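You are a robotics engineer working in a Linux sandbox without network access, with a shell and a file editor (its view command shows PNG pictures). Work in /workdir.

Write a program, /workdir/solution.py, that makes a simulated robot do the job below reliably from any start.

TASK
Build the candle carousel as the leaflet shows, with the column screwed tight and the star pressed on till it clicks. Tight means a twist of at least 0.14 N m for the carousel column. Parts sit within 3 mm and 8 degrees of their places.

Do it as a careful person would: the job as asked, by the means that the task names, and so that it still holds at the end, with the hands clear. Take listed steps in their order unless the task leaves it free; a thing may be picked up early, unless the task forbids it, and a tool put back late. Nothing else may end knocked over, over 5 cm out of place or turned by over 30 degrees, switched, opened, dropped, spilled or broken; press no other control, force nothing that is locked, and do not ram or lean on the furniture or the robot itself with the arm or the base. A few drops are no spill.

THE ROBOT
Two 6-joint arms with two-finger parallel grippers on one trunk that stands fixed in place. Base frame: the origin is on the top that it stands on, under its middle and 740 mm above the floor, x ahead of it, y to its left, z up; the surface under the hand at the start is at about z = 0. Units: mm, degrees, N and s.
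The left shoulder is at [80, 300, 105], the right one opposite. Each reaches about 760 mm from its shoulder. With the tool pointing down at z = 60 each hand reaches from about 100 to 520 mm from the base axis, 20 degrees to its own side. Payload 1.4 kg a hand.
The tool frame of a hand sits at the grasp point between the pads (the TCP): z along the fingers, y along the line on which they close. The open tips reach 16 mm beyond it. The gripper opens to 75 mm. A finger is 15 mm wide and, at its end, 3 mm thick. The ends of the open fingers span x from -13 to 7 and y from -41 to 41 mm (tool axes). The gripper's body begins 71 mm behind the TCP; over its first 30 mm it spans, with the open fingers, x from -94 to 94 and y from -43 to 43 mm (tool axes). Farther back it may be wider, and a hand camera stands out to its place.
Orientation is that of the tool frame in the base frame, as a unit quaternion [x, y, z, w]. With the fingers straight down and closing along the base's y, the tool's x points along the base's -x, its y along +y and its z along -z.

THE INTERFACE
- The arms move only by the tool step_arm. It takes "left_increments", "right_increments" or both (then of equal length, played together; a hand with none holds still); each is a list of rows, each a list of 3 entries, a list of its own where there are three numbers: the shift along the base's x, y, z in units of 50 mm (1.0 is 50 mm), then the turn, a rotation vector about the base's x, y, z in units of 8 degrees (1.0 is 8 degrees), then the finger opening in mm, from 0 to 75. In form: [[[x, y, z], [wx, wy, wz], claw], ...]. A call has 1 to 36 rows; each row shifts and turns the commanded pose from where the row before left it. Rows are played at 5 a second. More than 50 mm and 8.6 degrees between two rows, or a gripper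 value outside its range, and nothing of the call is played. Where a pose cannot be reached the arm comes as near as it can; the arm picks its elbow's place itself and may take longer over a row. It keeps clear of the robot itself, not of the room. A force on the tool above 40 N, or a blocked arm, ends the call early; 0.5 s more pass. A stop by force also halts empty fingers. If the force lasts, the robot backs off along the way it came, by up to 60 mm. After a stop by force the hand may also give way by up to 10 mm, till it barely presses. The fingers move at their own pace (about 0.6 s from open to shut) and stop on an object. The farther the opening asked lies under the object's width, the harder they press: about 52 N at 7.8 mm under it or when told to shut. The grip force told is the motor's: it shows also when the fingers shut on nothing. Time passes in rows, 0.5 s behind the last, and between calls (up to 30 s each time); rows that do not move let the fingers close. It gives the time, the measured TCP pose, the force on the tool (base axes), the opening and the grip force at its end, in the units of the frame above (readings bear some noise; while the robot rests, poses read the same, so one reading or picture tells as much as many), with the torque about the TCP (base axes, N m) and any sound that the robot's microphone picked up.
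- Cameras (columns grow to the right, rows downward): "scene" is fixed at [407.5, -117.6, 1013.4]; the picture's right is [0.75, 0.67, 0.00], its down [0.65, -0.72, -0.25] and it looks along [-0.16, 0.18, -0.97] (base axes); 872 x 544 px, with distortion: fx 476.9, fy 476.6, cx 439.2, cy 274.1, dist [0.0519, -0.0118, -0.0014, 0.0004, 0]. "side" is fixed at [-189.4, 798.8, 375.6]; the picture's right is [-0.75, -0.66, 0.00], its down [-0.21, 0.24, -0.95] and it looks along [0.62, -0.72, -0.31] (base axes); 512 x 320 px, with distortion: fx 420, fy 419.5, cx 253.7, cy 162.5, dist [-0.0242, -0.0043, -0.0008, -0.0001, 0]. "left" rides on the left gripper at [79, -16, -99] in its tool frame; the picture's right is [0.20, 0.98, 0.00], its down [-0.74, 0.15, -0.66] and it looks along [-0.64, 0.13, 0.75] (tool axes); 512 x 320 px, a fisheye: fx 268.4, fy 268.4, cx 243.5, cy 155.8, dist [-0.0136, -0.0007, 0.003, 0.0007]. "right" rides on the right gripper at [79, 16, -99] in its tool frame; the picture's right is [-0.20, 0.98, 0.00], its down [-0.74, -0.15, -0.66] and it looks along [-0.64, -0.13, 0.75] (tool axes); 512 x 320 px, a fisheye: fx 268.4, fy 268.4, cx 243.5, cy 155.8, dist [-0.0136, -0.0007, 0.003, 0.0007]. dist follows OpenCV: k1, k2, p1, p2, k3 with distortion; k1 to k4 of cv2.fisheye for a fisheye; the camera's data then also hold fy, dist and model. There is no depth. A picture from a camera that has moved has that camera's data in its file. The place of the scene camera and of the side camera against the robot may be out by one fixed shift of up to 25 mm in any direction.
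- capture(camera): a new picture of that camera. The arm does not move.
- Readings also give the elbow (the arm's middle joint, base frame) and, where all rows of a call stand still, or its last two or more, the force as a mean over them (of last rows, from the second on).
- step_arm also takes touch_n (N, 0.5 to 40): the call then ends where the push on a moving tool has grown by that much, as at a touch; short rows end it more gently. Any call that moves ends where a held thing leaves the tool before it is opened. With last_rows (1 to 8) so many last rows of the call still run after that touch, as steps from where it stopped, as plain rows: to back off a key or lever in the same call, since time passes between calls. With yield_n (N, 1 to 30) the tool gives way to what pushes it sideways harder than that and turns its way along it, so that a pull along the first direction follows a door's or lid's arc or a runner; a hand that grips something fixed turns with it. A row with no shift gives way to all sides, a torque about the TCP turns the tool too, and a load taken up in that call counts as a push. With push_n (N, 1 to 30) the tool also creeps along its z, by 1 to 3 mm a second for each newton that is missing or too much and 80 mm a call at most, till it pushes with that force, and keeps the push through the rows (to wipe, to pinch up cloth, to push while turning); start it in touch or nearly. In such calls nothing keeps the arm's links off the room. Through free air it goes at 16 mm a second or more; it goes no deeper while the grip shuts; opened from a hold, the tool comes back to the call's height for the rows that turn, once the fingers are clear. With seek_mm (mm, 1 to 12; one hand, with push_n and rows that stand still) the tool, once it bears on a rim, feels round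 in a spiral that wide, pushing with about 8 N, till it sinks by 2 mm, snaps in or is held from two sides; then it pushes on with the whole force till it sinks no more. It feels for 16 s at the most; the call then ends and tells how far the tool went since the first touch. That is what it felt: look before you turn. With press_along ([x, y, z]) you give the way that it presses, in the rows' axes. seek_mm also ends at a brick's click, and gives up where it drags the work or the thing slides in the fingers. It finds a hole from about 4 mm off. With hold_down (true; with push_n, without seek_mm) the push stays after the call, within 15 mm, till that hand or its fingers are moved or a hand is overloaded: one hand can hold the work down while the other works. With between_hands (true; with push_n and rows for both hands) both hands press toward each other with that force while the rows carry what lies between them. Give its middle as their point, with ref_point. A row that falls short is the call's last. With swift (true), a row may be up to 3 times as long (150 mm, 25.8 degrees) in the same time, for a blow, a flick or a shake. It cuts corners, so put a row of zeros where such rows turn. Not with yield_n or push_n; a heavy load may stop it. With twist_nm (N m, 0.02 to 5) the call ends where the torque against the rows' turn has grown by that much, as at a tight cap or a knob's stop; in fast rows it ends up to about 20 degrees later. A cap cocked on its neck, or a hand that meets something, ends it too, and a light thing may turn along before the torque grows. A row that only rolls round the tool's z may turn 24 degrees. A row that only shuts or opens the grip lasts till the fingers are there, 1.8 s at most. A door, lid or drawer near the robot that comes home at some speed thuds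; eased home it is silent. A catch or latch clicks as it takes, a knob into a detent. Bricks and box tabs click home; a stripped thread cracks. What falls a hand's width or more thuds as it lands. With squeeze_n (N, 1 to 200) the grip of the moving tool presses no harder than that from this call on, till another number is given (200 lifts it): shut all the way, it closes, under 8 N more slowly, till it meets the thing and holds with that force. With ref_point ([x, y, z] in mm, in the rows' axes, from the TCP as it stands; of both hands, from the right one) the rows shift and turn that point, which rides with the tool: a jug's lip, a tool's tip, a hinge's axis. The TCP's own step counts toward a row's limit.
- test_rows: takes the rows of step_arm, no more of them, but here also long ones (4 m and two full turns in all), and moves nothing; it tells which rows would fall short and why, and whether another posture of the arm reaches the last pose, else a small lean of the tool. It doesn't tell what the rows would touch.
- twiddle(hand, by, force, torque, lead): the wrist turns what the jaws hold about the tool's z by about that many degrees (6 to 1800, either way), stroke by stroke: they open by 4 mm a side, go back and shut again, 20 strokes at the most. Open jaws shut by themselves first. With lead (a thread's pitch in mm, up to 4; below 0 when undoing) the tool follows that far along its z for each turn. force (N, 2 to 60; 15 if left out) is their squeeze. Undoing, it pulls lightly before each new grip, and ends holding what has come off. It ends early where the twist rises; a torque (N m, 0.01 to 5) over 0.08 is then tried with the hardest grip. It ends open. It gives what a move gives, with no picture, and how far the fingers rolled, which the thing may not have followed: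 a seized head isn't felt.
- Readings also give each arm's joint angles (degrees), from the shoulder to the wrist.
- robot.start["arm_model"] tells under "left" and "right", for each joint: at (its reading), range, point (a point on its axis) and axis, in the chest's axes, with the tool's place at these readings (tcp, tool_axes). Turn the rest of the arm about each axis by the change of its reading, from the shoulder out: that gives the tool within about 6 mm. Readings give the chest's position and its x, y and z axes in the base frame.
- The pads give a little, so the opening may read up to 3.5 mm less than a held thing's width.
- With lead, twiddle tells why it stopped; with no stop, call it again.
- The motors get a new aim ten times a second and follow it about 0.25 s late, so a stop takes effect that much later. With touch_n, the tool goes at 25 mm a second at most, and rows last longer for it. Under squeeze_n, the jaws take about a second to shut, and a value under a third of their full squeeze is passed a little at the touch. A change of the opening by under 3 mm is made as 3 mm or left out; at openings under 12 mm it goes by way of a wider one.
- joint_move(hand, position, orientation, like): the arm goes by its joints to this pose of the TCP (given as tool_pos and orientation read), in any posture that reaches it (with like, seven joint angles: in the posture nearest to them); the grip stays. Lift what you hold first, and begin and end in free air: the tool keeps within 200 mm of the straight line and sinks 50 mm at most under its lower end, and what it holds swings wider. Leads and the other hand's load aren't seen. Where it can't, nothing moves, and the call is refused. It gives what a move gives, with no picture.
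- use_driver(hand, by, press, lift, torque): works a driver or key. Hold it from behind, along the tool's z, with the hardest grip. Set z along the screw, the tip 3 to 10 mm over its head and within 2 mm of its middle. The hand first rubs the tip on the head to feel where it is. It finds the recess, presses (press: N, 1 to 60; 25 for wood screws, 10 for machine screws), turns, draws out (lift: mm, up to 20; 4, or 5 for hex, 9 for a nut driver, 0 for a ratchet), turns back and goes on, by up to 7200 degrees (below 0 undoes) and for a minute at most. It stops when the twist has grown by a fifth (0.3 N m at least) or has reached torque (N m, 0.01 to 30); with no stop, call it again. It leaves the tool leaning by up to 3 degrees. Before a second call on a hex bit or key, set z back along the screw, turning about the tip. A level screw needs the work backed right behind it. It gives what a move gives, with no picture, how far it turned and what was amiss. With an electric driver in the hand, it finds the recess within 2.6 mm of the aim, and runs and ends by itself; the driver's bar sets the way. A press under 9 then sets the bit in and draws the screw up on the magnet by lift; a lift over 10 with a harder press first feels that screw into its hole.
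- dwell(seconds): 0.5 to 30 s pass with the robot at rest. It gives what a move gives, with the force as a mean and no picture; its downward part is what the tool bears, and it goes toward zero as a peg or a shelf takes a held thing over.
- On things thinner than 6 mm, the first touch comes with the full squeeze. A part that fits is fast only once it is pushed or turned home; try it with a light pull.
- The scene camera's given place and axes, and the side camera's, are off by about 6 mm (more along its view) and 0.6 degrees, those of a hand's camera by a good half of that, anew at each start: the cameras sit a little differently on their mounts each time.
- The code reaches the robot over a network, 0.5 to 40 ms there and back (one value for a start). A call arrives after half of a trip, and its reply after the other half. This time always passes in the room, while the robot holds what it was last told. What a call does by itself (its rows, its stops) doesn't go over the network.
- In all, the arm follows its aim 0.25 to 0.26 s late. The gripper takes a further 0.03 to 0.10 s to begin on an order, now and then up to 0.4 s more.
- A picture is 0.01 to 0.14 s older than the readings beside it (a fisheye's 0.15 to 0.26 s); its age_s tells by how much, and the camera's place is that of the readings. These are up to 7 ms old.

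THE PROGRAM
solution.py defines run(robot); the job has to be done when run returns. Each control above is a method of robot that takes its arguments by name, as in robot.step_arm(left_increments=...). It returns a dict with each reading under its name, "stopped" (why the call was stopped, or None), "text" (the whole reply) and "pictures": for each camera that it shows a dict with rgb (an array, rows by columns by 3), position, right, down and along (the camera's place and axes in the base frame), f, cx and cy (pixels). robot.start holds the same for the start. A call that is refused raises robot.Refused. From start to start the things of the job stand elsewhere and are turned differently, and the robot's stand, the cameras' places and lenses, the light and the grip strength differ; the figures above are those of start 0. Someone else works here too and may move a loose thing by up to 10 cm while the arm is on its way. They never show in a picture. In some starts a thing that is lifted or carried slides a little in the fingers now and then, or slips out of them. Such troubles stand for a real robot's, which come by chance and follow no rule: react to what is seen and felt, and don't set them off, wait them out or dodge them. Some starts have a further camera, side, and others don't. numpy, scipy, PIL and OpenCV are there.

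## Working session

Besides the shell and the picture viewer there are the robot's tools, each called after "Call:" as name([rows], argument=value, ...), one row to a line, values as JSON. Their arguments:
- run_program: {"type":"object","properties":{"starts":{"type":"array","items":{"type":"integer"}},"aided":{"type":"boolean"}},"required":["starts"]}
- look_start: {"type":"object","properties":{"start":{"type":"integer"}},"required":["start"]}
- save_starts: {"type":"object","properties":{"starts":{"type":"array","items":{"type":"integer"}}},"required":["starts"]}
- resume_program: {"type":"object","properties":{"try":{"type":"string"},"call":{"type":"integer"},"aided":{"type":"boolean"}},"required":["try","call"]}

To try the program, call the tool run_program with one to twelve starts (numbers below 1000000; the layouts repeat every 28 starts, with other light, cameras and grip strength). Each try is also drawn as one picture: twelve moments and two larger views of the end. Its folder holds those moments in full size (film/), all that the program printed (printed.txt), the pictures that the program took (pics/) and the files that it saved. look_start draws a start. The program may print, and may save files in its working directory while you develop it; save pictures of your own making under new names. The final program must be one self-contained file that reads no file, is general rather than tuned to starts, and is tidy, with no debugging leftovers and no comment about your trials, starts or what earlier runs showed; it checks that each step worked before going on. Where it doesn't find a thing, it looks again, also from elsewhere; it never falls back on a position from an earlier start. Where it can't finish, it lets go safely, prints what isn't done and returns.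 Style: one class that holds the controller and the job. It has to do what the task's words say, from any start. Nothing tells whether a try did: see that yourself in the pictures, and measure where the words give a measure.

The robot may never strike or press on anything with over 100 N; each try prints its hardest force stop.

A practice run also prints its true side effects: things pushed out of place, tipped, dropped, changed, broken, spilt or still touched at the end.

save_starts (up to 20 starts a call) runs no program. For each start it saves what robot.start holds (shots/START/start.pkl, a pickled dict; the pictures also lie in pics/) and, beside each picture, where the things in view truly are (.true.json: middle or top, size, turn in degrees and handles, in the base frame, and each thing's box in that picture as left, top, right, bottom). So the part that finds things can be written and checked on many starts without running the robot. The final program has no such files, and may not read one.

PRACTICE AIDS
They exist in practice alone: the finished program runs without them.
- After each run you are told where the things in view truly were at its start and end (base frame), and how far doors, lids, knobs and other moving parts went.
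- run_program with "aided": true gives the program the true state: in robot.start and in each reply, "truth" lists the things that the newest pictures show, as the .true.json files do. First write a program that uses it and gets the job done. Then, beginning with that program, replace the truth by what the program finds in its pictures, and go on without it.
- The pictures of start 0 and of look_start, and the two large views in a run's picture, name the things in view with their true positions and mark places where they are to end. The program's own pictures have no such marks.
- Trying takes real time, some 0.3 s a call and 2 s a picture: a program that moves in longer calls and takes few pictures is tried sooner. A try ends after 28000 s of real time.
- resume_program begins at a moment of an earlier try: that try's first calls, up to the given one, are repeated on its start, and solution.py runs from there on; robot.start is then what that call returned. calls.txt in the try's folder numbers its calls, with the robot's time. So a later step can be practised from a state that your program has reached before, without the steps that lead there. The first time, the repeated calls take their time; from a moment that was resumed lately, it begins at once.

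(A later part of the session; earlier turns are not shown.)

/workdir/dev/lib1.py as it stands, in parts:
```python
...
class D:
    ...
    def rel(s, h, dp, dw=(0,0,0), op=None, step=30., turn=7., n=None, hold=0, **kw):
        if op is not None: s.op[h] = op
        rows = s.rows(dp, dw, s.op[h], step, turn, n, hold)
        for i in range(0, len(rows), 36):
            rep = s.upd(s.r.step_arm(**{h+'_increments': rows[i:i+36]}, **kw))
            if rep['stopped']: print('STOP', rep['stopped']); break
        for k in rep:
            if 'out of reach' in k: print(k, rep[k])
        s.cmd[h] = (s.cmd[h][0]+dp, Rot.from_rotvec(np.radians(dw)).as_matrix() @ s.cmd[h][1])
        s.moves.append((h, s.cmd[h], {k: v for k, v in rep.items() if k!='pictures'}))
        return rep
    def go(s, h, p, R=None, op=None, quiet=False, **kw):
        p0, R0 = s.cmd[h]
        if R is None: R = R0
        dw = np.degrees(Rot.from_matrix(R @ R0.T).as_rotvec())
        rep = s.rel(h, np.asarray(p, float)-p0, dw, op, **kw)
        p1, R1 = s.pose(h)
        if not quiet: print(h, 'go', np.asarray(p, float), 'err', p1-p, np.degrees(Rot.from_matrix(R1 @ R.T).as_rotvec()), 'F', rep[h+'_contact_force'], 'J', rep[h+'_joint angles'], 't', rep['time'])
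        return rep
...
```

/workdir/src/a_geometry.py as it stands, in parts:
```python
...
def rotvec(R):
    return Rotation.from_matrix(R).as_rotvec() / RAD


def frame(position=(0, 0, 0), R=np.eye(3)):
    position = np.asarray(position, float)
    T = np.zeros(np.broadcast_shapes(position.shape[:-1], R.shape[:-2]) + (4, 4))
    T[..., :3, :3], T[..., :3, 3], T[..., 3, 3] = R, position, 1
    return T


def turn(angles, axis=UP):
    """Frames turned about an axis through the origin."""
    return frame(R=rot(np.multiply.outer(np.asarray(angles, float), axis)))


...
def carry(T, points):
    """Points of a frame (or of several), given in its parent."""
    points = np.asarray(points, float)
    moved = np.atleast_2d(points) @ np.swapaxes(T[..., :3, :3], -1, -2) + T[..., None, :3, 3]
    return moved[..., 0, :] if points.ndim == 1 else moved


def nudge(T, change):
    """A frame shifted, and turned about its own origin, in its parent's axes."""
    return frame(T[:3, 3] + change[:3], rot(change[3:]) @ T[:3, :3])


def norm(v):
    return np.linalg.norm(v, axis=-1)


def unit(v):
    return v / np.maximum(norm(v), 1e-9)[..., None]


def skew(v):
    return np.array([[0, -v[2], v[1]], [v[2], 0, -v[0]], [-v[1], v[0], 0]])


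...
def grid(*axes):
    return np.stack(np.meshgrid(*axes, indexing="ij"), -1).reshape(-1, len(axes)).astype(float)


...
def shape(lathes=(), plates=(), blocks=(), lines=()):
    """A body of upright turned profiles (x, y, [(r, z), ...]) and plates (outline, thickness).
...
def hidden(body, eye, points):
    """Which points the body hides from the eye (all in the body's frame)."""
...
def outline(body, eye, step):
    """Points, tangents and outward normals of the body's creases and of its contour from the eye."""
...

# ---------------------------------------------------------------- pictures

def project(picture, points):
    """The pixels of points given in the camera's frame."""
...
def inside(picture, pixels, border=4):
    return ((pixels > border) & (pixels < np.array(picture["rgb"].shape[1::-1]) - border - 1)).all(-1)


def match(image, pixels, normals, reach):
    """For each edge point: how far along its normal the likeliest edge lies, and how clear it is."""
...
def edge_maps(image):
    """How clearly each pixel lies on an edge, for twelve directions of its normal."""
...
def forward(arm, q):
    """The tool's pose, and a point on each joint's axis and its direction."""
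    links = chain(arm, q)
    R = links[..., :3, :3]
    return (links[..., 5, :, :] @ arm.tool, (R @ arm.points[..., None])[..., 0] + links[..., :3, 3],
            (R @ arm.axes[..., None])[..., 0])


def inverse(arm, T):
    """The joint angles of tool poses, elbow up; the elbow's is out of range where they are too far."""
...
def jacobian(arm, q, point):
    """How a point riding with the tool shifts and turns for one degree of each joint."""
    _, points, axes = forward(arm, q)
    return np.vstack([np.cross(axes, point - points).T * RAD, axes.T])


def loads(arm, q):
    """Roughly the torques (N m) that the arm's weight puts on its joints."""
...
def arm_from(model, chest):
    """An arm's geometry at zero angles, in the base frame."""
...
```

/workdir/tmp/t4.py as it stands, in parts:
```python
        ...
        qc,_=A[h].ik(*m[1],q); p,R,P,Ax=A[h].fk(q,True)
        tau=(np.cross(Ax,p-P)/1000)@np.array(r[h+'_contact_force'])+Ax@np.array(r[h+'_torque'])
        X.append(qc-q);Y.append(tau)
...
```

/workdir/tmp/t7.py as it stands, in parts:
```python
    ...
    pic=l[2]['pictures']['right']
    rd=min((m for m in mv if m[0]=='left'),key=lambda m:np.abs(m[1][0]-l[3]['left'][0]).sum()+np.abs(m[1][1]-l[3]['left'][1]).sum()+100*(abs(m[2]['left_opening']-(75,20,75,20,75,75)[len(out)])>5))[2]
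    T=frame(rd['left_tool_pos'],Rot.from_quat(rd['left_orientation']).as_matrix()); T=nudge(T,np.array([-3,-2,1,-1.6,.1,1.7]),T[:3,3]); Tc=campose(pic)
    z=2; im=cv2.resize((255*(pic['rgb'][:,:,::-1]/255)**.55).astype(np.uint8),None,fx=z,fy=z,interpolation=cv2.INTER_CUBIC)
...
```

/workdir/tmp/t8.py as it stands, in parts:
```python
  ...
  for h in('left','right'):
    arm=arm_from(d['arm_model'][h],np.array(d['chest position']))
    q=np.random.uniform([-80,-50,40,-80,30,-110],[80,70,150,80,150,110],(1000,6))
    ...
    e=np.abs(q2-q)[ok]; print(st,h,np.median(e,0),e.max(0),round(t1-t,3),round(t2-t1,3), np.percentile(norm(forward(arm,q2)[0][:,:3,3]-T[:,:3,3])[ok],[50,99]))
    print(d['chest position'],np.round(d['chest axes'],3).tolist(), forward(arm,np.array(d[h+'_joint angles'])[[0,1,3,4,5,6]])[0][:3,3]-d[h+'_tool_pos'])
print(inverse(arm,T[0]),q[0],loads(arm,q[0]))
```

```bash
cd /workdir; cat > src/b_parts.py <<'E'

# ---------------------------------------------------------------- the hand

FINGER_EDGES = (((5.2, 0.42, 16.37), (6.44, 2.53, 14.89), (6.67, 7.37, -12.56), (6.74, 24.85, -54.47),
                 (6.51, 24.97, -61.84), (6.1, 4.5, -61.61)),
                ((4.98, 0.56, 16.05), (6.5, 2.47, 14.92), (6.24, 7.46, -11.51), (6.06, 23.16, -48.85),
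                 (4.49, 24.98, -62.42)))
FINGER_BACKS = (((-9.49, 0.07, 13.43), (-53.83, 2.3, -45)), ((-6.83, 0.3, 14.69), (-56.31, 2.09, -45)))
FINGER_BALLS = np.array([(x, y, z, r) for xs, y, z, r in (
    ((3, -4), 1.5, 12.5, 3.8), ((1.5, -10), 2.5, 3, 5.5), ((0, -10, -20), 3.5, -8, 7), ((-2, -16, -31), 6, -22, 9),
    ((-4, -24, -44), 9, -38, 12), ((-7, -30, -52, -72), 12, -60, 15)) for x in xs])
PALM_BALLS = np.array([(x, y, -88, 24) for x in (-74, -44, -14) for y in (-27, 0, 27)]
                      + [(-44, 0, -125, 35), (-44, 0, -166, 36)])
CAMERA_BALLS = np.array([(82, 16, -102, 14), (58, 14, -106, 8), (38, 12, -108, 8), (18, 10, -110, 8)])
MOUNTS = {"left": frame((79, -16.25, -99.7), rot((-34.33, -27.97, 74.69))),
          "right": frame((78.8, 16.25, -98.8), rot((-29.51, -36.21, 96.8)))}
PAD = np.array([0.0, 0.0, 12.0])
FRICTION = np.array([0.3, 0.75, 0.65, 0.6, 0.4, 0.4])
SCATTER = np.array([0.15, 0.22, 0.28, 0.22, 0.16, 0.16])
BACKLASH = np.array([0.17, 0.09, 0.1, 0.12, 0.15, 0.15])


def gripper(side, opening):
    """The fingers and the palm, with the edges that the hand's own camera sees of them."""
    lines, blocks = [], [grid((-94, 8), (-48, 48), (-61, -101)), grid((-76, -12), (-32, 32), (-101, -200))]
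    for sign, edge, back in zip((side, -side), FINGER_EDGES, FINGER_BACKS):
        def placed(points):
            return (np.array(points) + (0, opening / 2, 0)) * (1, sign, 1)
        lines += zip(placed(edge), placed(edge[1:]))
        if sign != side or opening > 44:
            lines += zip(placed([edge[0], back[0]]), placed(back))
        waist = grid((7.5, -31), (-0.7, 8.5), (-12,))
        blocks += [placed(np.vstack([waist, grid((7.5, -9.5), (-0.7, 3.5), (17,))])),
                   placed(np.vstack([waist, grid((7.5, -82), (0, 26), (-72,)), grid((7.5, -62), (26,), (-50,))]))]
    return shape(blocks=blocks, lines=lines)


def pointing(azimuth, tilt):
    """The tool pointing down, then tilted forward, then turned to an azimuth."""
    return turn(azimuth) @ turn(180 - np.asarray(tilt), (0, 1, 0))


# ---------------------------------------------------------------- the things

def polar(radius, bearing):
    return radius * np.cos(bearing * RAD), radius * np.sin(bearing * RAD)


def tube(outer, height):
    return 0, 0, [(4.3, 0), (outer, 0), (outer, height), (4.3, height), (4.3, 0)]


def slab(x, y, thick):
    return [(-x, -y, 0), (x, -y, 0), (x, y, 0), (-x, y, 0)], (0, 0, thick)


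def vane(bearing):
    R = rot((0, 0, bearing)) @ rot((25, 0, 0))
    corners = np.array([(9, -3, 0), (56, -13, 0), (62, 0, 0), (56, 13, 0), (9, 3, 0)])
    return corners @ R.T + (0, 0, 6.6), 0.8 * R[:, 2]


def kind(body, period=15, hold=None, width=None, rests=(0,), clear=0.4):
    """period: the turn after which it looks the same; hold: the lowest height that a finger may take;
    width: between the pads; rests: the tilts in which it can lie; clear: the share of edges to be seen."""
    return Record(body=body, period=period, hold=hold, width=width, rests=rests, clear=clear)


CUPS = [polar(62, bearing) for bearing in (45, 135, 225, 315)]
STAR = [(x, -2.2, 30.7 + z) for k in range(10) for z, x in [polar(7.6 if k % 2 else 17.3, 36 * k)]]
MAT = [(np.sign(x) * 376 + x, np.sign(y) * 126 + y, 0)
       for x, y in (polar(24, corner + part) for corner in (0, 90, 180, 270) for part in (1, 30, 60, 89))]
KINDS = {
    "mat": kind(shape(plates=[(np.add(MAT, (0, 0, 7.5)), (0, 0, 0.5))]), 180),
    "leaflet": kind(shape(plates=[([(-210, -96, 0), (-210, 96, 0), (-210, 30, 265)], (420, 0, 0))]), 360),
    "rack": kind(shape([(x, 0, [(14, 4.4), (14, 20), (9.8, 20), (9.8, 4.4)]) for x in (-66, -22, 22, 66)],
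                       [slab(85, 24, 4.4)]), 180),
    "dish": kind(shape([(0, 0, [(0, 0), (79.6, 0), (86.1, 13.2), (82.9, 13.2), (79, 8.1), (18, 8.1), (15, 14.1),
                                (3.9, 14.1), (3.9, 25), (2.9, 26), (0, 26)])]
                       + [(x, y, [(11.4, 8.2), (11.4, 26.2), (9.6, 26.2), (8, 23.9), (8, 8.1)]) for x, y in CUPS]), 90),
    "column": kind(shape([(0, 0, [(0, 0), (14, 0), (14, 14), (7.7, 22.7), (7.7, 49.7), (12.5, 56.3), (12.5, 87.5),
                                  (8.7, 95.6), (8.7, 100), (3.8, 100), (3.8, 176.3), (2.2, 178), (0, 178)])]),
                   hold=128, width=8, rests=(0, 91)),
    "candle": kind(shape([(0, 0, [(0, 0), (7.5, 0), (7.5, 68), (2.5, 76), (0, 76)])]),
                   hold=46, width=15, rests=(0, 90)),
    "yoke": kind(shape([tube(11, 20)] + [(x, 0, [(4.7, 3.1), (4.7, 17.7), (2.1, 17.7), (2.1, 27.7), (0.8, 29), (0, 29)])
                                         for x in (-50, 50)], [slab(56, 6, 3.1)]),
                 180, hold=6.5, width=22, rests=(0, 90)),
    "bell": kind(shape([(0, 0, [(0, 0), (19, 0), (15.2, 9.5), (7, 14), (7, 24), (2.5, 24), (2.5, 5)])]),
                 hold=15, width=14, rests=(0, 117)),
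    "collar": kind(shape([tube(9, 22)]), hold=7, width=18, rests=(0, 90)),
    "wheel": kind(shape([tube(10, 24)], [vane(45 * k) for k in range(8)]), 45, hold=12, width=20),
    "star": kind(shape([(0, 0, [(4, 0), (9, 0), (9, 14), (3.6, 23), (0, 23)])], [(STAR, (0, 4.4, 0))]),
                 180, hold=2, width=18, rests=(100, 0)),
}


def grips(kind, tilts=(-20, -10, 0, 10, 20, 28, 35, 42, 50, 58, 66, 74, 82, 90)):
    """Tool poses in a part's frame, with the pads on its axis, by tilt and by azimuth."""
    tilts = np.array(tilts, float)
    drop = np.maximum(6.5 * np.sin(tilts * RAD), -7.5 * np.sin(tilts * RAD)) + 4 * np.cos(tilts * RAD)
    return (frame(np.outer(kind.hold + drop, UP))[:, None] @ pointing(np.arange(0, 360, 15)[None], tilts[:, None])
            @ frame(-PAD))

E
cat > src/c_see.py <<'E'

class CarouselBuilder:
    """The controller and the job."""

    def __init__(self, robot):
        self.robot = robot
        self.covariance = np.zeros((0, 0))
        self.things = []
        self.hands = self.left, self.right = self.add_hand("left"), self.add_hand("right")
        self.read(robot.start)
        for hand in self.hands:
            hand.aim = forward(hand.arm, hand.q)[0]
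        picture = robot.start["pictures"]["scene"]
        u, _, v = np.linalg.svd(np.transpose([picture["right"], picture["down"], picture["along"]]))
        self.scene = self.add_node("scene", None, frame(picture["position"], u @ v), (15, 15, 15, 0.6, 0.6, 0.6))

    # ------------------------------------------------------------ what is believed

    def add_states(self, spreads):
        count = len(self.covariance)
        self.covariance = np.pad(self.covariance, (0, len(spreads)))
        slots = np.arange(count, len(self.covariance))
        self.covariance[slots, slots] = np.square(spreads)
        return slots

    def add_node(self, name, parent, local, spreads, kind=None):
        """A frame that hangs on a parent frame, with an uncertain pose."""
        return Record(name=name, parent=parent, local=local, slots=self.add_states(spreads), kind=kind, arm=None)

    def add_hand(self, name):
        """An arm: its base and tool frames, and its joints' offsets, sag and backlash are uncertain."""
        start = self.robot.start
        arm = arm_from(start["arm_model"][name], np.array(start["chest position"]))
        base = self.add_node(name + " base", None, np.eye(4), np.ones(6))
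        self.loosen(base, (3, 3, 3, 0.4, 0.4, 0.4), arm.points[0], afresh=True)
        hand = self.add_node(name + " hand", base, np.eye(4), (1, 1, 1, 1, 1, 1))
        hand.arm, hand.side, hand.sign = arm, name, np.sign(arm.points[0, 1])
        hand.errors = np.zeros((3, 6))
        hand.error_slots = self.add_states(np.r_[np.full(6, 2.0), np.full(6, 0.25), BACKLASH])
        hand.eye = self.add_node(name, hand, MOUNTS[name], (4, 4, 4, 0.35, 0.35, 0.35))
        hand.q, hand.held, hand.friction, hand.opening = None, None, FRICTION.copy(), 75.0
        return hand

    def add_thing(self, kind, pose):
        number = sum(thing.kind is KINDS[kind] for thing in self.things)
        thing = self.add_node(f"{kind} {number + 1}" if number else kind, None, pose, np.ones(6), KINDS[kind])
        self.things.append(thing)
        return thing

    def loosen(self, node, spreads, pivot=None, afresh=False):
        """Adds to the uncertainty of a node's pose, turning about a pivot in its parent's frame."""
        lever = np.eye(6)
        if pivot is not None:
            lever[:3, 3:] = skew(pivot - node.local[:3, 3]) * RAD
        if afresh:
            self.covariance[node.slots] = self.covariance[:, node.slots] = 0
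        self.covariance[np.ix_(node.slots, node.slots)] += lever * np.square(spreads) @ lever.T

    def locate(self, node, change):
        """A node's pose after a change of the state, and the twist that each state gives it."""
        if node is None:
            return np.eye(4), np.zeros((6, len(change)))
        T, twists = self.locate(node.parent, change)
        if node.arm:
            offset, sag, play = node.errors + change[node.error_slots].reshape(3, 6)
            tool, points, axes = forward(node.arm, node.q + offset + sag * node.loads + play)
            axes = axes @ T[:3, :3].T
            joints = np.vstack([np.cross(carry(T, points), axes).T * RAD, axes.T])
            twists[:, node.error_slots] = np.hstack([joints, joints * node.loads, joints])
            T = T @ tool
        R = T[:3, :3]
        T = T @ nudge(node.local, change[node.slots])
        twists[:3, node.slots[:3]] = twists[3:, node.slots[3:]] = R
        twists[:3, node.slots[3:]] = skew(T[:3, 3]) @ R * RAD
        return T, twists

    def pose(self, node):
        return self.locate(node, np.zeros(len(self.covariance)))[0]

    def attach(self, thing, parent, pose):
        thing.parent, thing.local = parent, inv(self.pose(parent)) @ pose

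    def rides_on(self, thing, node):
        return thing is not None and (thing is node or self.rides_on(thing.parent, node))

    def read(self, reply):
        """Takes over the arms' readings. A joint that has moved may have taken up its backlash anew."""
        for hand in self.hands:
            q = np.delete(reply[hand.side + "_joint angles"], 2)
            tool = forward(hand.arm, q)[0]
            R = Rotation.from_quat(reply[hand.side + "_orientation"]).as_matrix()
            miss = np.r_[reply[hand.side + "_tool_pos"] - tool[:3, 3], rotvec(R @ tool[:3, :3].T)]
            J = jacobian(hand.arm, q, tool[:3, 3])
            q = q + np.linalg.solve(J.T @ J + 3 * np.eye(6), J.T @ miss)
            if hand.q is not None:
                kept, slots = np.exp(-abs(q - hand.q) / 1.0), hand.error_slots[12:]
                hand.errors[2] *= kept
                self.covariance[slots] *= kept[:, None]
                self.covariance[:, slots] *= kept
                self.covariance[slots, slots] += (1 - kept ** 2) * BACKLASH ** 2
            hand.q, hand.loads = q, loads(hand.arm, q)
            hand.gap, hand.force = reply[hand.side + "_opening"], np.array(reply[hand.side + "_contact_force"])
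            hand.torque = np.array(reply[hand.side + "_torque"])
        return reply

    # ------------------------------------------------------------ seeing

    def view(self, eye):
        picture = self.robot.capture(camera=eye.name)["pictures"][eye.name]
        image = cv2.GaussianBlur(255 * (picture["rgb"].astype(np.float32) / 255) ** 0.8, (0, 0), 0.6)
        return Record(eye=eye, picture=picture, image=image, maps=None,
                      grippers={hand.name: gripper(-hand.sign, hand.gap) for hand in self.hands})

    def screens(self, view, change):
        """The bodies that can hide others, each with its node and pose."""
        return [(node, node.kind.body if node.kind else view.grippers[node.name], self.locate(node, change)[0])
                for node in [*self.hands, *self.things] if node.kind is not KINDS["mat"]]

    def edges(self, view, camera, node, T, screens, spacing=3.0):
        """The points and tangents of a node's edges that the camera should see when it is at T."""
        body = node.kind.body if node.kind else view.grippers[node.name]
        eye = carry(inv(T), camera[:3, 3])
        distance = max(norm(eye - body.middle), 60)
        points, tangents, normals = outline(body, eye, spacing * distance / view.picture["f"])
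        local = carry(inv(camera) @ T, points)
        seen = inside(view.picture, project(view.picture, local)) & (local[:, 2] > 0.45 * norm(local))
        probes = points + 0.12 * normals
        for other, screen, at in [(None, body, T)] + [s for s in screens if s[0] is not node] if node.kind else []:
            M = inv(at) @ T
            seen[seen] = ~hidden(screen, carry(M, eye), carry(M, probes[seen]))
        return carry(T, points[seen]), tangents[seen] @ T[:3, :3].T

    @staticmethod
    def imaged(view, camera, points, tangents):
        """The pixels and normals of edge points, and how the pixels follow the points."""
        local = carry(inv(camera), points)
        pixels = project(view.picture, local[:, None] + np.vstack([np.zeros(3), 0.01 * camera[:3, :3]]))
        flow = (pixels[:, 1:] - pixels[:, :1]) / 0.01
        return pixels[:, 0], unit(np.einsum("nk,nkj->nj", tangents, flow))[:, ::-1] * [1, -1], flow

    def refine(self, views, nodes, change=None, reach=6.0, rounds=6):
        """Fits the state to the edges in the views; it changes nothing."""
        prior = np.linalg.inv(self.covariance)
        change = np.zeros(len(prior)) if change is None else change.copy()
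        edges, reaches = {}, {}
        for step in range(rounds):
            information, pull, tally = prior.copy(), -prior @ change, {node.name: np.zeros(2) for node in nodes}
            placed = {node.name: self.locate(node, change) for node in nodes}
            for view in views:
                camera, camera_twists = self.locate(view.eye, change)
                screens = self.screens(view, change) if step in (0, rounds - 3) else None
                for node in nodes:
                    key, (T, twists) = (view.eye.name, node.name), placed[node.name]
                    if screens:
                        points, tangents = self.edges(view, camera, node, T, screens)
                        edges[key] = carry(inv(T), points), tangents @ T[:3, :3]
                    if len(edges[key][0]) < 6:
                        continue
                    points, twists = carry(T, edges[key][0]), twists - camera_twists
                    pixels, normals, flow = self.imaged(view, camera, points, edges[key][1] @ T[:3, :3].T)
                    slope = np.einsum("nkj,nj->nk", flow, normals)
                    J = np.c_[slope, np.cross(points, slope) * RAD]
                    doubt = np.sqrt(np.mean(np.sum(J @ (twists @ self.covariance @ twists.T) * J, 1)))
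                    within = reaches.setdefault(key, np.clip(2 * doubt, 1.5, reach)) ** max(1 - step / (rounds - 2), 0)
                    offset, clear = match(view.image, pixels, normals, within)
                    weight = clear / (1 + (offset / 0.6 / within) ** 2) / (1.2 * within ** 2) / (1 + clear.sum() / 150)
                    information += twists.T @ (J.T * weight @ J) @ twists
                    pull += twists.T @ (J.T @ (weight * offset))
                    tally[node.name] += clear @ (abs(offset) < 0.9), len(offset)
            change += np.linalg.solve(information, pull)
        return Record(change=change, information=information, surprise=change @ prior @ change,
                      scores={name: hits / max(count, 20) for name, (hits, count) in tally.items()},
                      counts={name: count for name, (_, count) in tally.items()})

    def accept(self, fit):
        for hand in self.hands:
            hand.errors += fit.change[hand.error_slots].reshape(3, 6)
        for node in [self.scene, *self.things] + [n for hand in self.hands for n in (hand, hand.parent, hand.eye)]:
            node.local = nudge(node.local, fit.change[node.slots])
        covariance = np.linalg.inv(fit.information)
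        self.covariance = (covariance + covariance.T) / 2

    def scan(self, view, node, T, changes, pivot=None, screens=()):
        """How well the picture's edges bear out each small change of a node's pose T."""
        if view.maps is None:
            view.maps = edge_maps(view.image)
        camera = self.pose(view.eye)
        points, tangents = self.edges(view, camera, node, T, screens)
        if len(points) < 12:
            return np.zeros(len(changes))
        chosen = np.linspace(0, len(points) - 1, min(len(points), 90)).astype(int)
        pixels, normals, flow = self.imaged(view, camera, points[chosen], tangents[chosen])
        levers = points[chosen] - (T[:3, 3] if pivot is None else pivot)
        flow = np.concatenate([flow, np.cross(levers[:, :, None], flow, axis=1) * RAD], 1).astype(np.float32)
        u, v = ((changes.astype(np.float32) @ flow[..., k].T + (pixels[:, k] + 0.5).astype(np.float32)).astype(np.int32)
                for k in (0, 1))
        direction = np.round(np.arctan2(normals[:, 1], normals[:, 0]) / np.pi * 12).astype(int) % 12
        _, height, width = view.maps.shape
        return view.maps[direction, v.clip(0, height - 1), u.clip(0, width - 1)].mean(1)

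    def regain(self, views, node, changes, pivot=None, beside=()):
        """Looks for a node among changes of its pose (world axes) and returns the best fit."""
        still = np.zeros(len(self.covariance))
        T, to_parent = self.pose(node), inv(self.pose(node.parent))
        pivot = T[:3, 3] if pivot is None else pivot
        ratings = sum(self.scan(view, node, T, changes, pivot, self.screens(view, still)) for view in views)
        fits = []
        for _ in range(3):
            best = changes[ratings.argmax()]
            ratings[norm(changes - best) < 5] = -1
            moved = to_parent @ nudge(frame(pivot), best) @ frame(-pivot) @ T
            change = still.copy()
            change[node.slots] = np.r_[moved[:3, 3] - node.local[:3, 3], rotvec(moved[:3, :3] @ node.local[:3, :3].T)]
            fits.append(self.refine(views, [node, *beside], change, 4.0, 8))
        return max(fits, key=lambda fit: fit.scores[node.name])

    def observe(self, views, *wanted):
        """Updates the state from the wanted things and those around them; tells which wanted ones fit."""
        eyes = np.array([self.pose(view.eye)[:3, 3] for view in views])
        nodes = list(wanted)
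        for thing in self.things:
            near = norm(eyes - self.pose(thing)[:3, 3]).min() < 380
            if thing not in wanted and (near or thing is self.mat) and thing.kind is not KINDS["leaflet"]:
                nodes.append(thing)
            if thing.parent is None:
                self.loosen(thing, (0.1, 0.1, 0.01, 0.01, 0.01, 0.05))
        fit = self.refine(views, nodes)
        seen = [node for node in nodes if fit.scores[node.name] > node.kind.clear]
        if any(fit.counts[node.name] for node in nodes if node not in seen):
            fit = self.refine(views, seen, fit.change, 2.0, 4)
        self.accept(fit)
        return [node for node in wanted if node in seen]

E
cat > src/d_move.py <<'E'
    # ------------------------------------------------------------ room to move

    def angles(self, hand, T):
        """The joint readings at which the hand is truly at T."""
        offset, sag, play = hand.errors
        q = inverse(hand.arm, inv(hand.parent.local) @ T @ inv(hand.local)) - offset - play
        return q - sag * loads(hand.arm, q)

    def balls(self, hand, q, opening=None, load=None):
        """Balls that cover the arm, the hand and its load (a thing and its pose in the hand)."""
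        opening = hand.gap if opening is None else opening
        offset, sag, _ = hand.errors
        tool, points, axes = forward(hand.arm, q + offset + sag * loads(hand.arm, q))
        finger = FINGER_BALLS + (0, opening / 2, 0, 0)
        own = [finger, finger * (1, -1, 1, 1), PALM_BALLS, CAMERA_BALLS * (1, -hand.sign, 1, 1)]
        if load is not None:
            skin = carry(load[1], load[0].kind.body.skin)
            own.append(np.c_[skin, np.ones(len(skin))][::len(skin) // 40 + 1])
        own = np.vstack(own)
        links = [points[..., a, :] + t * (points[..., a + 1, :] - points[..., a, :])
                 for a, t in [(0, 0), *product((1, 2), (0, 0.2, 0.4, 0.6, 0.8)), (3, 0), (3, 1)]]
        centres = np.concatenate([carry(tool @ hand.local, own[:, :3]), np.stack(links, -2)], -2)
        return carry(hand.parent.local, centres), np.r_[own[:, 3], np.full(len(links), 43.0)]

    def other(self, hand):
        return self.right if hand is self.left else self.left

    def load(self, hand):
        return hand.held and (hand.held, hand.held.local)

    def surroundings(self, hand, without=(), other_at=None):
        """What a hand has to keep clear of: the things, the mast and the other arm at some angles."""
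        skins = [carry(self.pose(thing), thing.kind.body.skin) for thing in self.things
                 if thing.parent not in self.hands and thing is not self.mat and thing not in without]
        other = self.other(hand)
        centres, radii = self.balls(other, np.atleast_2d(other.q if other_at is None else other_at), 75, self.load(other))
        kept = (radii > 11) | (np.arange(len(radii)) % 8 == 0)
        robot = np.c_[centres[:, kept].reshape(-1, 3), np.tile(radii[kept], len(centres)) + 18]
        return Record(tree=cKDTree(np.vstack(skins + [[(0, 0, -99)]])), robot=robot,
                      mat=inv(self.pose(self.mat)) if self.mat else None)

    @staticmethod
    def room(around, centres, radii):
        """The distance of each ball from the things and the robot, and from the table or the mat."""
        things = around.tree.query(centres, distance_upper_bound=85)[0]
        mast = norm(centres[..., :2]) - 55
        flat = centres.reshape(-1, 3)
        squares = np.sum(flat ** 2, 1)[:, None] - 2 * flat @ around.robot[:, :3].T + np.sum(around.robot[:, :3] ** 2, 1)
        robot = (np.sqrt(abs(squares)) - around.robot[:, 3]).min(1).reshape(things.shape)
        ground = centres[..., 2] - 8
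        if around.mat is not None:
            beyond = abs(carry(around.mat, centres) - (0, 0, 4)) - (400, 150, 4)
            ground = np.minimum(centres[..., 2], norm(np.maximum(beyond, 0)) + np.minimum(beyond.max(-1), 0))
        return np.minimum(np.minimum(things, robot), mast) - radii, ground - radii

    def clearance(self, hand, q, around, opening=None, load=None, low=0.0):
        """The least room round the arm at some angles. The fingers and the load may come lower by some mm."""
        centres, radii = self.balls(hand, q, opening, load)
        things, ground = self.room(around, centres[:, :-10], radii[:-10])
        elbow = self.room(around, centres[:, -10:], radii[-10:])[0]
        own = norm(centres[:, :-13, None] - centres[:, None, -13:-8]).min(2) - radii[:-13] - 55
        ground = ground + np.where(radii[:-10] < 10, low, 0)
        return np.min([things.min(1), ground.min(1), elbow.min(1), own.min(1)], 0)

    @staticmethod
    def slack(hand, q):
        """How far the joints are from their limits."""
        return np.minimum(q - hand.arm.limits[0], hand.arm.limits[1] - q).min(-1)

    def strain(self, hand, poses, around, opening=None, load=None, low=0.0, wish=14.0):
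        """The cost of each row of tool poses: infinite if one is out of reach or touches something."""
        q = self.angles(hand, poses)
        slack = self.slack(hand, q).min(-1)
        costs, fit = np.full(slack.shape, np.inf), slack > 3.5
        if fit.any():
            room = self.clearance(hand, q[fit].reshape(-1, 6), around, opening, load, low).reshape(fit.sum(), -1).min(1)
            wrist = np.sum(((q[fit][:, 0, 4:] - (90, 0)) / (45, 130)) ** 2, 1)
            costs[fit] = np.where(room > 2.5, np.maximum(1 - room / wish, 0) ** 2 * 6 + 8 / slack[fit] + wrist, np.inf)
        return costs

    def way(self, hand, a, b, step):
        """Angles from a to b, so close that no part of the hand goes more than a step between them."""
        moved = norm(np.diff(self.balls(hand, np.linspace(a, b, 4))[0], axis=0)).sum(0).max()
        return np.linspace(a, b, int(max(moved / step, abs(b - a).max() / 6)) + 2)

    def route(self, hand, goal):
        """Corners of a free way in joint space from where the hand is to a goal."""
        around, load, start = self.surroundings(hand), self.load(hand), hand.q
        ends = self.clearance(hand, np.array([start, goal]), around, load=load)
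        tips = forward(hand.arm, np.array([start, goal]))[0][:, :3, 3]
        dice = np.random.default_rng(0)
        size = dice.uniform(0.1, 1, (400, 1, 1))
        detours = np.array([start, goal]) + size * dice.normal((0, -22, -4, 6, 0, 0), (12, 20, 16, 18, 6, 10), (400, 2, 6))
        ways = [np.array([start, goal])] + [np.array([start, *detour, goal]) for detour in detours]
        ways += [np.array([start, detour[0] + dice.uniform() * (detour[1] - detour[0]), goal]) for detour in detours]
        ways = [way for way in ways if len(way) == 2 or self.slack(hand, way[1:-1]).min() > 4]
        ways.sort(key=lambda way: norm(np.diff(way, axis=0) * (6, 6, 5, 3, 2, 1)).sum() + 15 * len(way))
        for margin, corners in product((24, 12), ways):
            for step in (60, 10):
                q = np.vstack([self.way(hand, a, b, step) for a, b in zip(corners, corners[1:])])
                away = norm(forward(hand.arm, q)[0][:, None, :3, 3] - tips)
                needed = np.minimum((ends - 2 + 0.15 * away).min(1), margin)
                if (self.clearance(hand, q, around, load=load) < needed).any():
                    break
            else:
                return corners
        raise RuntimeError(f"no free way for the {hand.name}")

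    # ------------------------------------------------------------ moving

    def play(self, hand, commands, **options):
        """Sends commanded joint angles as rows; returns why it stopped, if it did."""
        rows = []
        for T in forward(hand.arm, np.array(commands))[0]:
            shift, spin = T[:3, 3] - hand.aim[:3, 3], rotvec(T[:3, :3] @ hand.aim[:3, :3].T)
            count = int(max(norm(shift) / 48, norm(spin) / 8.4)) + 1
            rows += [[(shift / count / 50).tolist(), (spin / count / 8).tolist(), float(hand.opening)]] * count
            hand.aim = T
        for first in range(0, len(rows), 36):
            reply = self.read(self.robot.step_arm(**{hand.side + "_increments": rows[first:first + 36]}, **options))
            self.heard += reply["text"].lower().count("click")
            if reply["stopped"] or any("out of reach" in key for key in reply):
                hand.aim = forward(hand.arm, hand.q)[0]
                return reply["stopped"] or "out of reach"
        return None

    def follow(self, hand, path, extra=0.0, free=True, **options):
        """Takes the joints along a path, leading each by its friction, and then lets the lead go."""
        start, heading, commands = hand.q, np.zeros(6), []
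        for before, q in zip([start, *path], path):
            heading = np.where(abs(q - before) > 0.01, np.sign(q - before), heading)
            if not commands:
                commands.append(before + heading * hand.friction * 0.8)
            commands.append(q + heading * (hand.friction + extra))
        stopped = self.play(hand, np.clip(commands + commands[-1:] + [path[-1]], *hand.arm.limits), **options)
        miss = path[-1] - hand.q
        if free and (stopped or abs(miss).max() > 4):
            hand.aim = forward(hand.arm, hand.q)[0]
            raise RuntimeError(f"the {hand.name} was held up: {stopped}")
        if free:
            miss = np.where(abs(path[-1] - start) > 1.2, miss, 0).clip(-1, 1)
            hand.friction = (hand.friction + 0.1 * miss * heading).clip(0.6 * FRICTION, 1.6 * FRICTION)
            hand.aim = forward(hand.arm, path[-1] - 0.2 * miss)[0]
        return stopped

    def travel(self, hand, goal):
        """Goes round everything to some joint angles."""
        if abs(goal - hand.q).max() < 1.5:
            return
        corners, path = self.route(hand, goal), []
        for a, b in zip(corners, corners[1:]):
            t = np.linspace(0, 1, len(self.way(hand, a, b, 32)) + 1)[1:, None]
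            path += list(a + (b - a) * (t - np.sin(2 * np.pi * t) / 9))
        self.follow(hand, path)

    def slide(self, hand, T, step=8.0, **options):
        """Takes the hand straight to a pose."""
        start = self.pose(hand)
        change = np.r_[T[:3, 3] - start[:3, 3], rotvec(T[:3, :3] @ start[:3, :3].T)]
        count = int(max(norm(change[:3]) / step, norm(change[3:]) / 5)) + 2
        path = self.angles(hand, np.array([nudge(start, change * t) for t in np.linspace(0, 1, count + 1)[1:]]))
        if self.slack(hand, path).min() < 0.5:
            raise RuntimeError(f"out of the {hand.name}'s reach")
        return self.follow(hand, path, **options)

    def trim(self, hand, goal, point, weights, tries=8):
        """Steps single joints till the weighted error of a point in the hand is under 1 in every row.

        A joint that moves sticks again a little off its aim, so as few are moved as will do.
        Returns whether it had to move.
        """
        extra, choices = np.zeros(6), grid(*[(0, 1)] * 6)[1:]
        for attempt in range(tries):
            J = weights @ jacobian(hand.arm, hand.q, carry(forward(hand.arm, hand.q)[0], point))
            error = J @ (goal - hand.q)
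            if abs(error).max() < 1:
                return attempt > 0
            used = J * choices[:, None]
            across = np.swapaxes(used, 1, 2)
            steps = np.linalg.solve(across @ used + 0.05 * np.eye(6), (across @ error)[..., None])[..., 0]
            costs = np.sum((error - steps @ J.T) ** 2, 1) + 0.4 * choices @ np.sum((J * SCATTER) ** 2, 0)
            step, before = steps[costs.argmin()], hand.q
            self.follow(hand, before + np.outer((1 / 3, 2 / 3, 1), step), extra)
            extra = np.where((step != 0) & (abs(hand.q - before) < 0.08), extra + 0.15, 0)
        return True

    def grip(self, hand, opening, **options):
        hand.opening = opening
        rows = [[[0, 0, 0], [0, 0, 0], float(opening)]] * (1 if opening else 4)
        self.read(self.robot.step_arm(**{hand.side + "_increments": rows}, **options))

    def park(self, hand, outward=15):
        """Folds an arm up and turns it away from the work."""
        self.travel(hand, np.array([outward * hand.sign * np.sign(hand.arm.axes[0, 2]), -42, 100, 70, 90, 0]))

    def watch(self, hand, target, distances, elevations, across=None, worker_at=None, without=()):
        """Brings a hand's camera to a place with a free view of a point, if so wished across a direction."""
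        towards = target - hand.arm.points[0]
        bearing = np.arctan2(towards[1], towards[0]) / RAD
        distance, elevation, azimuth = grid(distances, elevations, bearing + np.arange(-75, 76, 15)).T
        sights = (turn(azimuth) @ turn(elevation, (0, 1, 0)))[:, :3, 0]
        poses = pointing(azimuth + 8 * hand.sign, 60 - elevation)
        poses[:, :3, 3] = target - distance[:, None] * sights - poses[:, :3, :3] @ hand.eye.local[:3, 3]
        costs = self.strain(hand, poses[:, None], self.surroundings(hand, other_at=worker_at), load=self.load(hand), wish=35)
        around = self.surroundings(hand, without, worker_at)
        around.robot = around.robot[around.robot[:, 3] > 29] - (0, 0, 0, 18)
        rays = target - sights[:, None] * np.arange(25, 200, 8)[:, None]
        costs += np.maximum(12 - self.room(around, rays, 0)[0].min(1), 0) / 2
        costs += abs(distance - distances[0]) / 50 + abs(elevation - elevations[0]) / 25
        if across is not None:
            costs += 6 * (unit(sights[:, :2]) @ unit(across[:2])) ** 2
        if not np.isfinite(costs.min()):
            raise RuntimeError(f"no place for the {hand.side} camera")
        self.travel(hand, self.angles(hand, poses[costs.argmin()]))

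E
```

```text
(no output)
```

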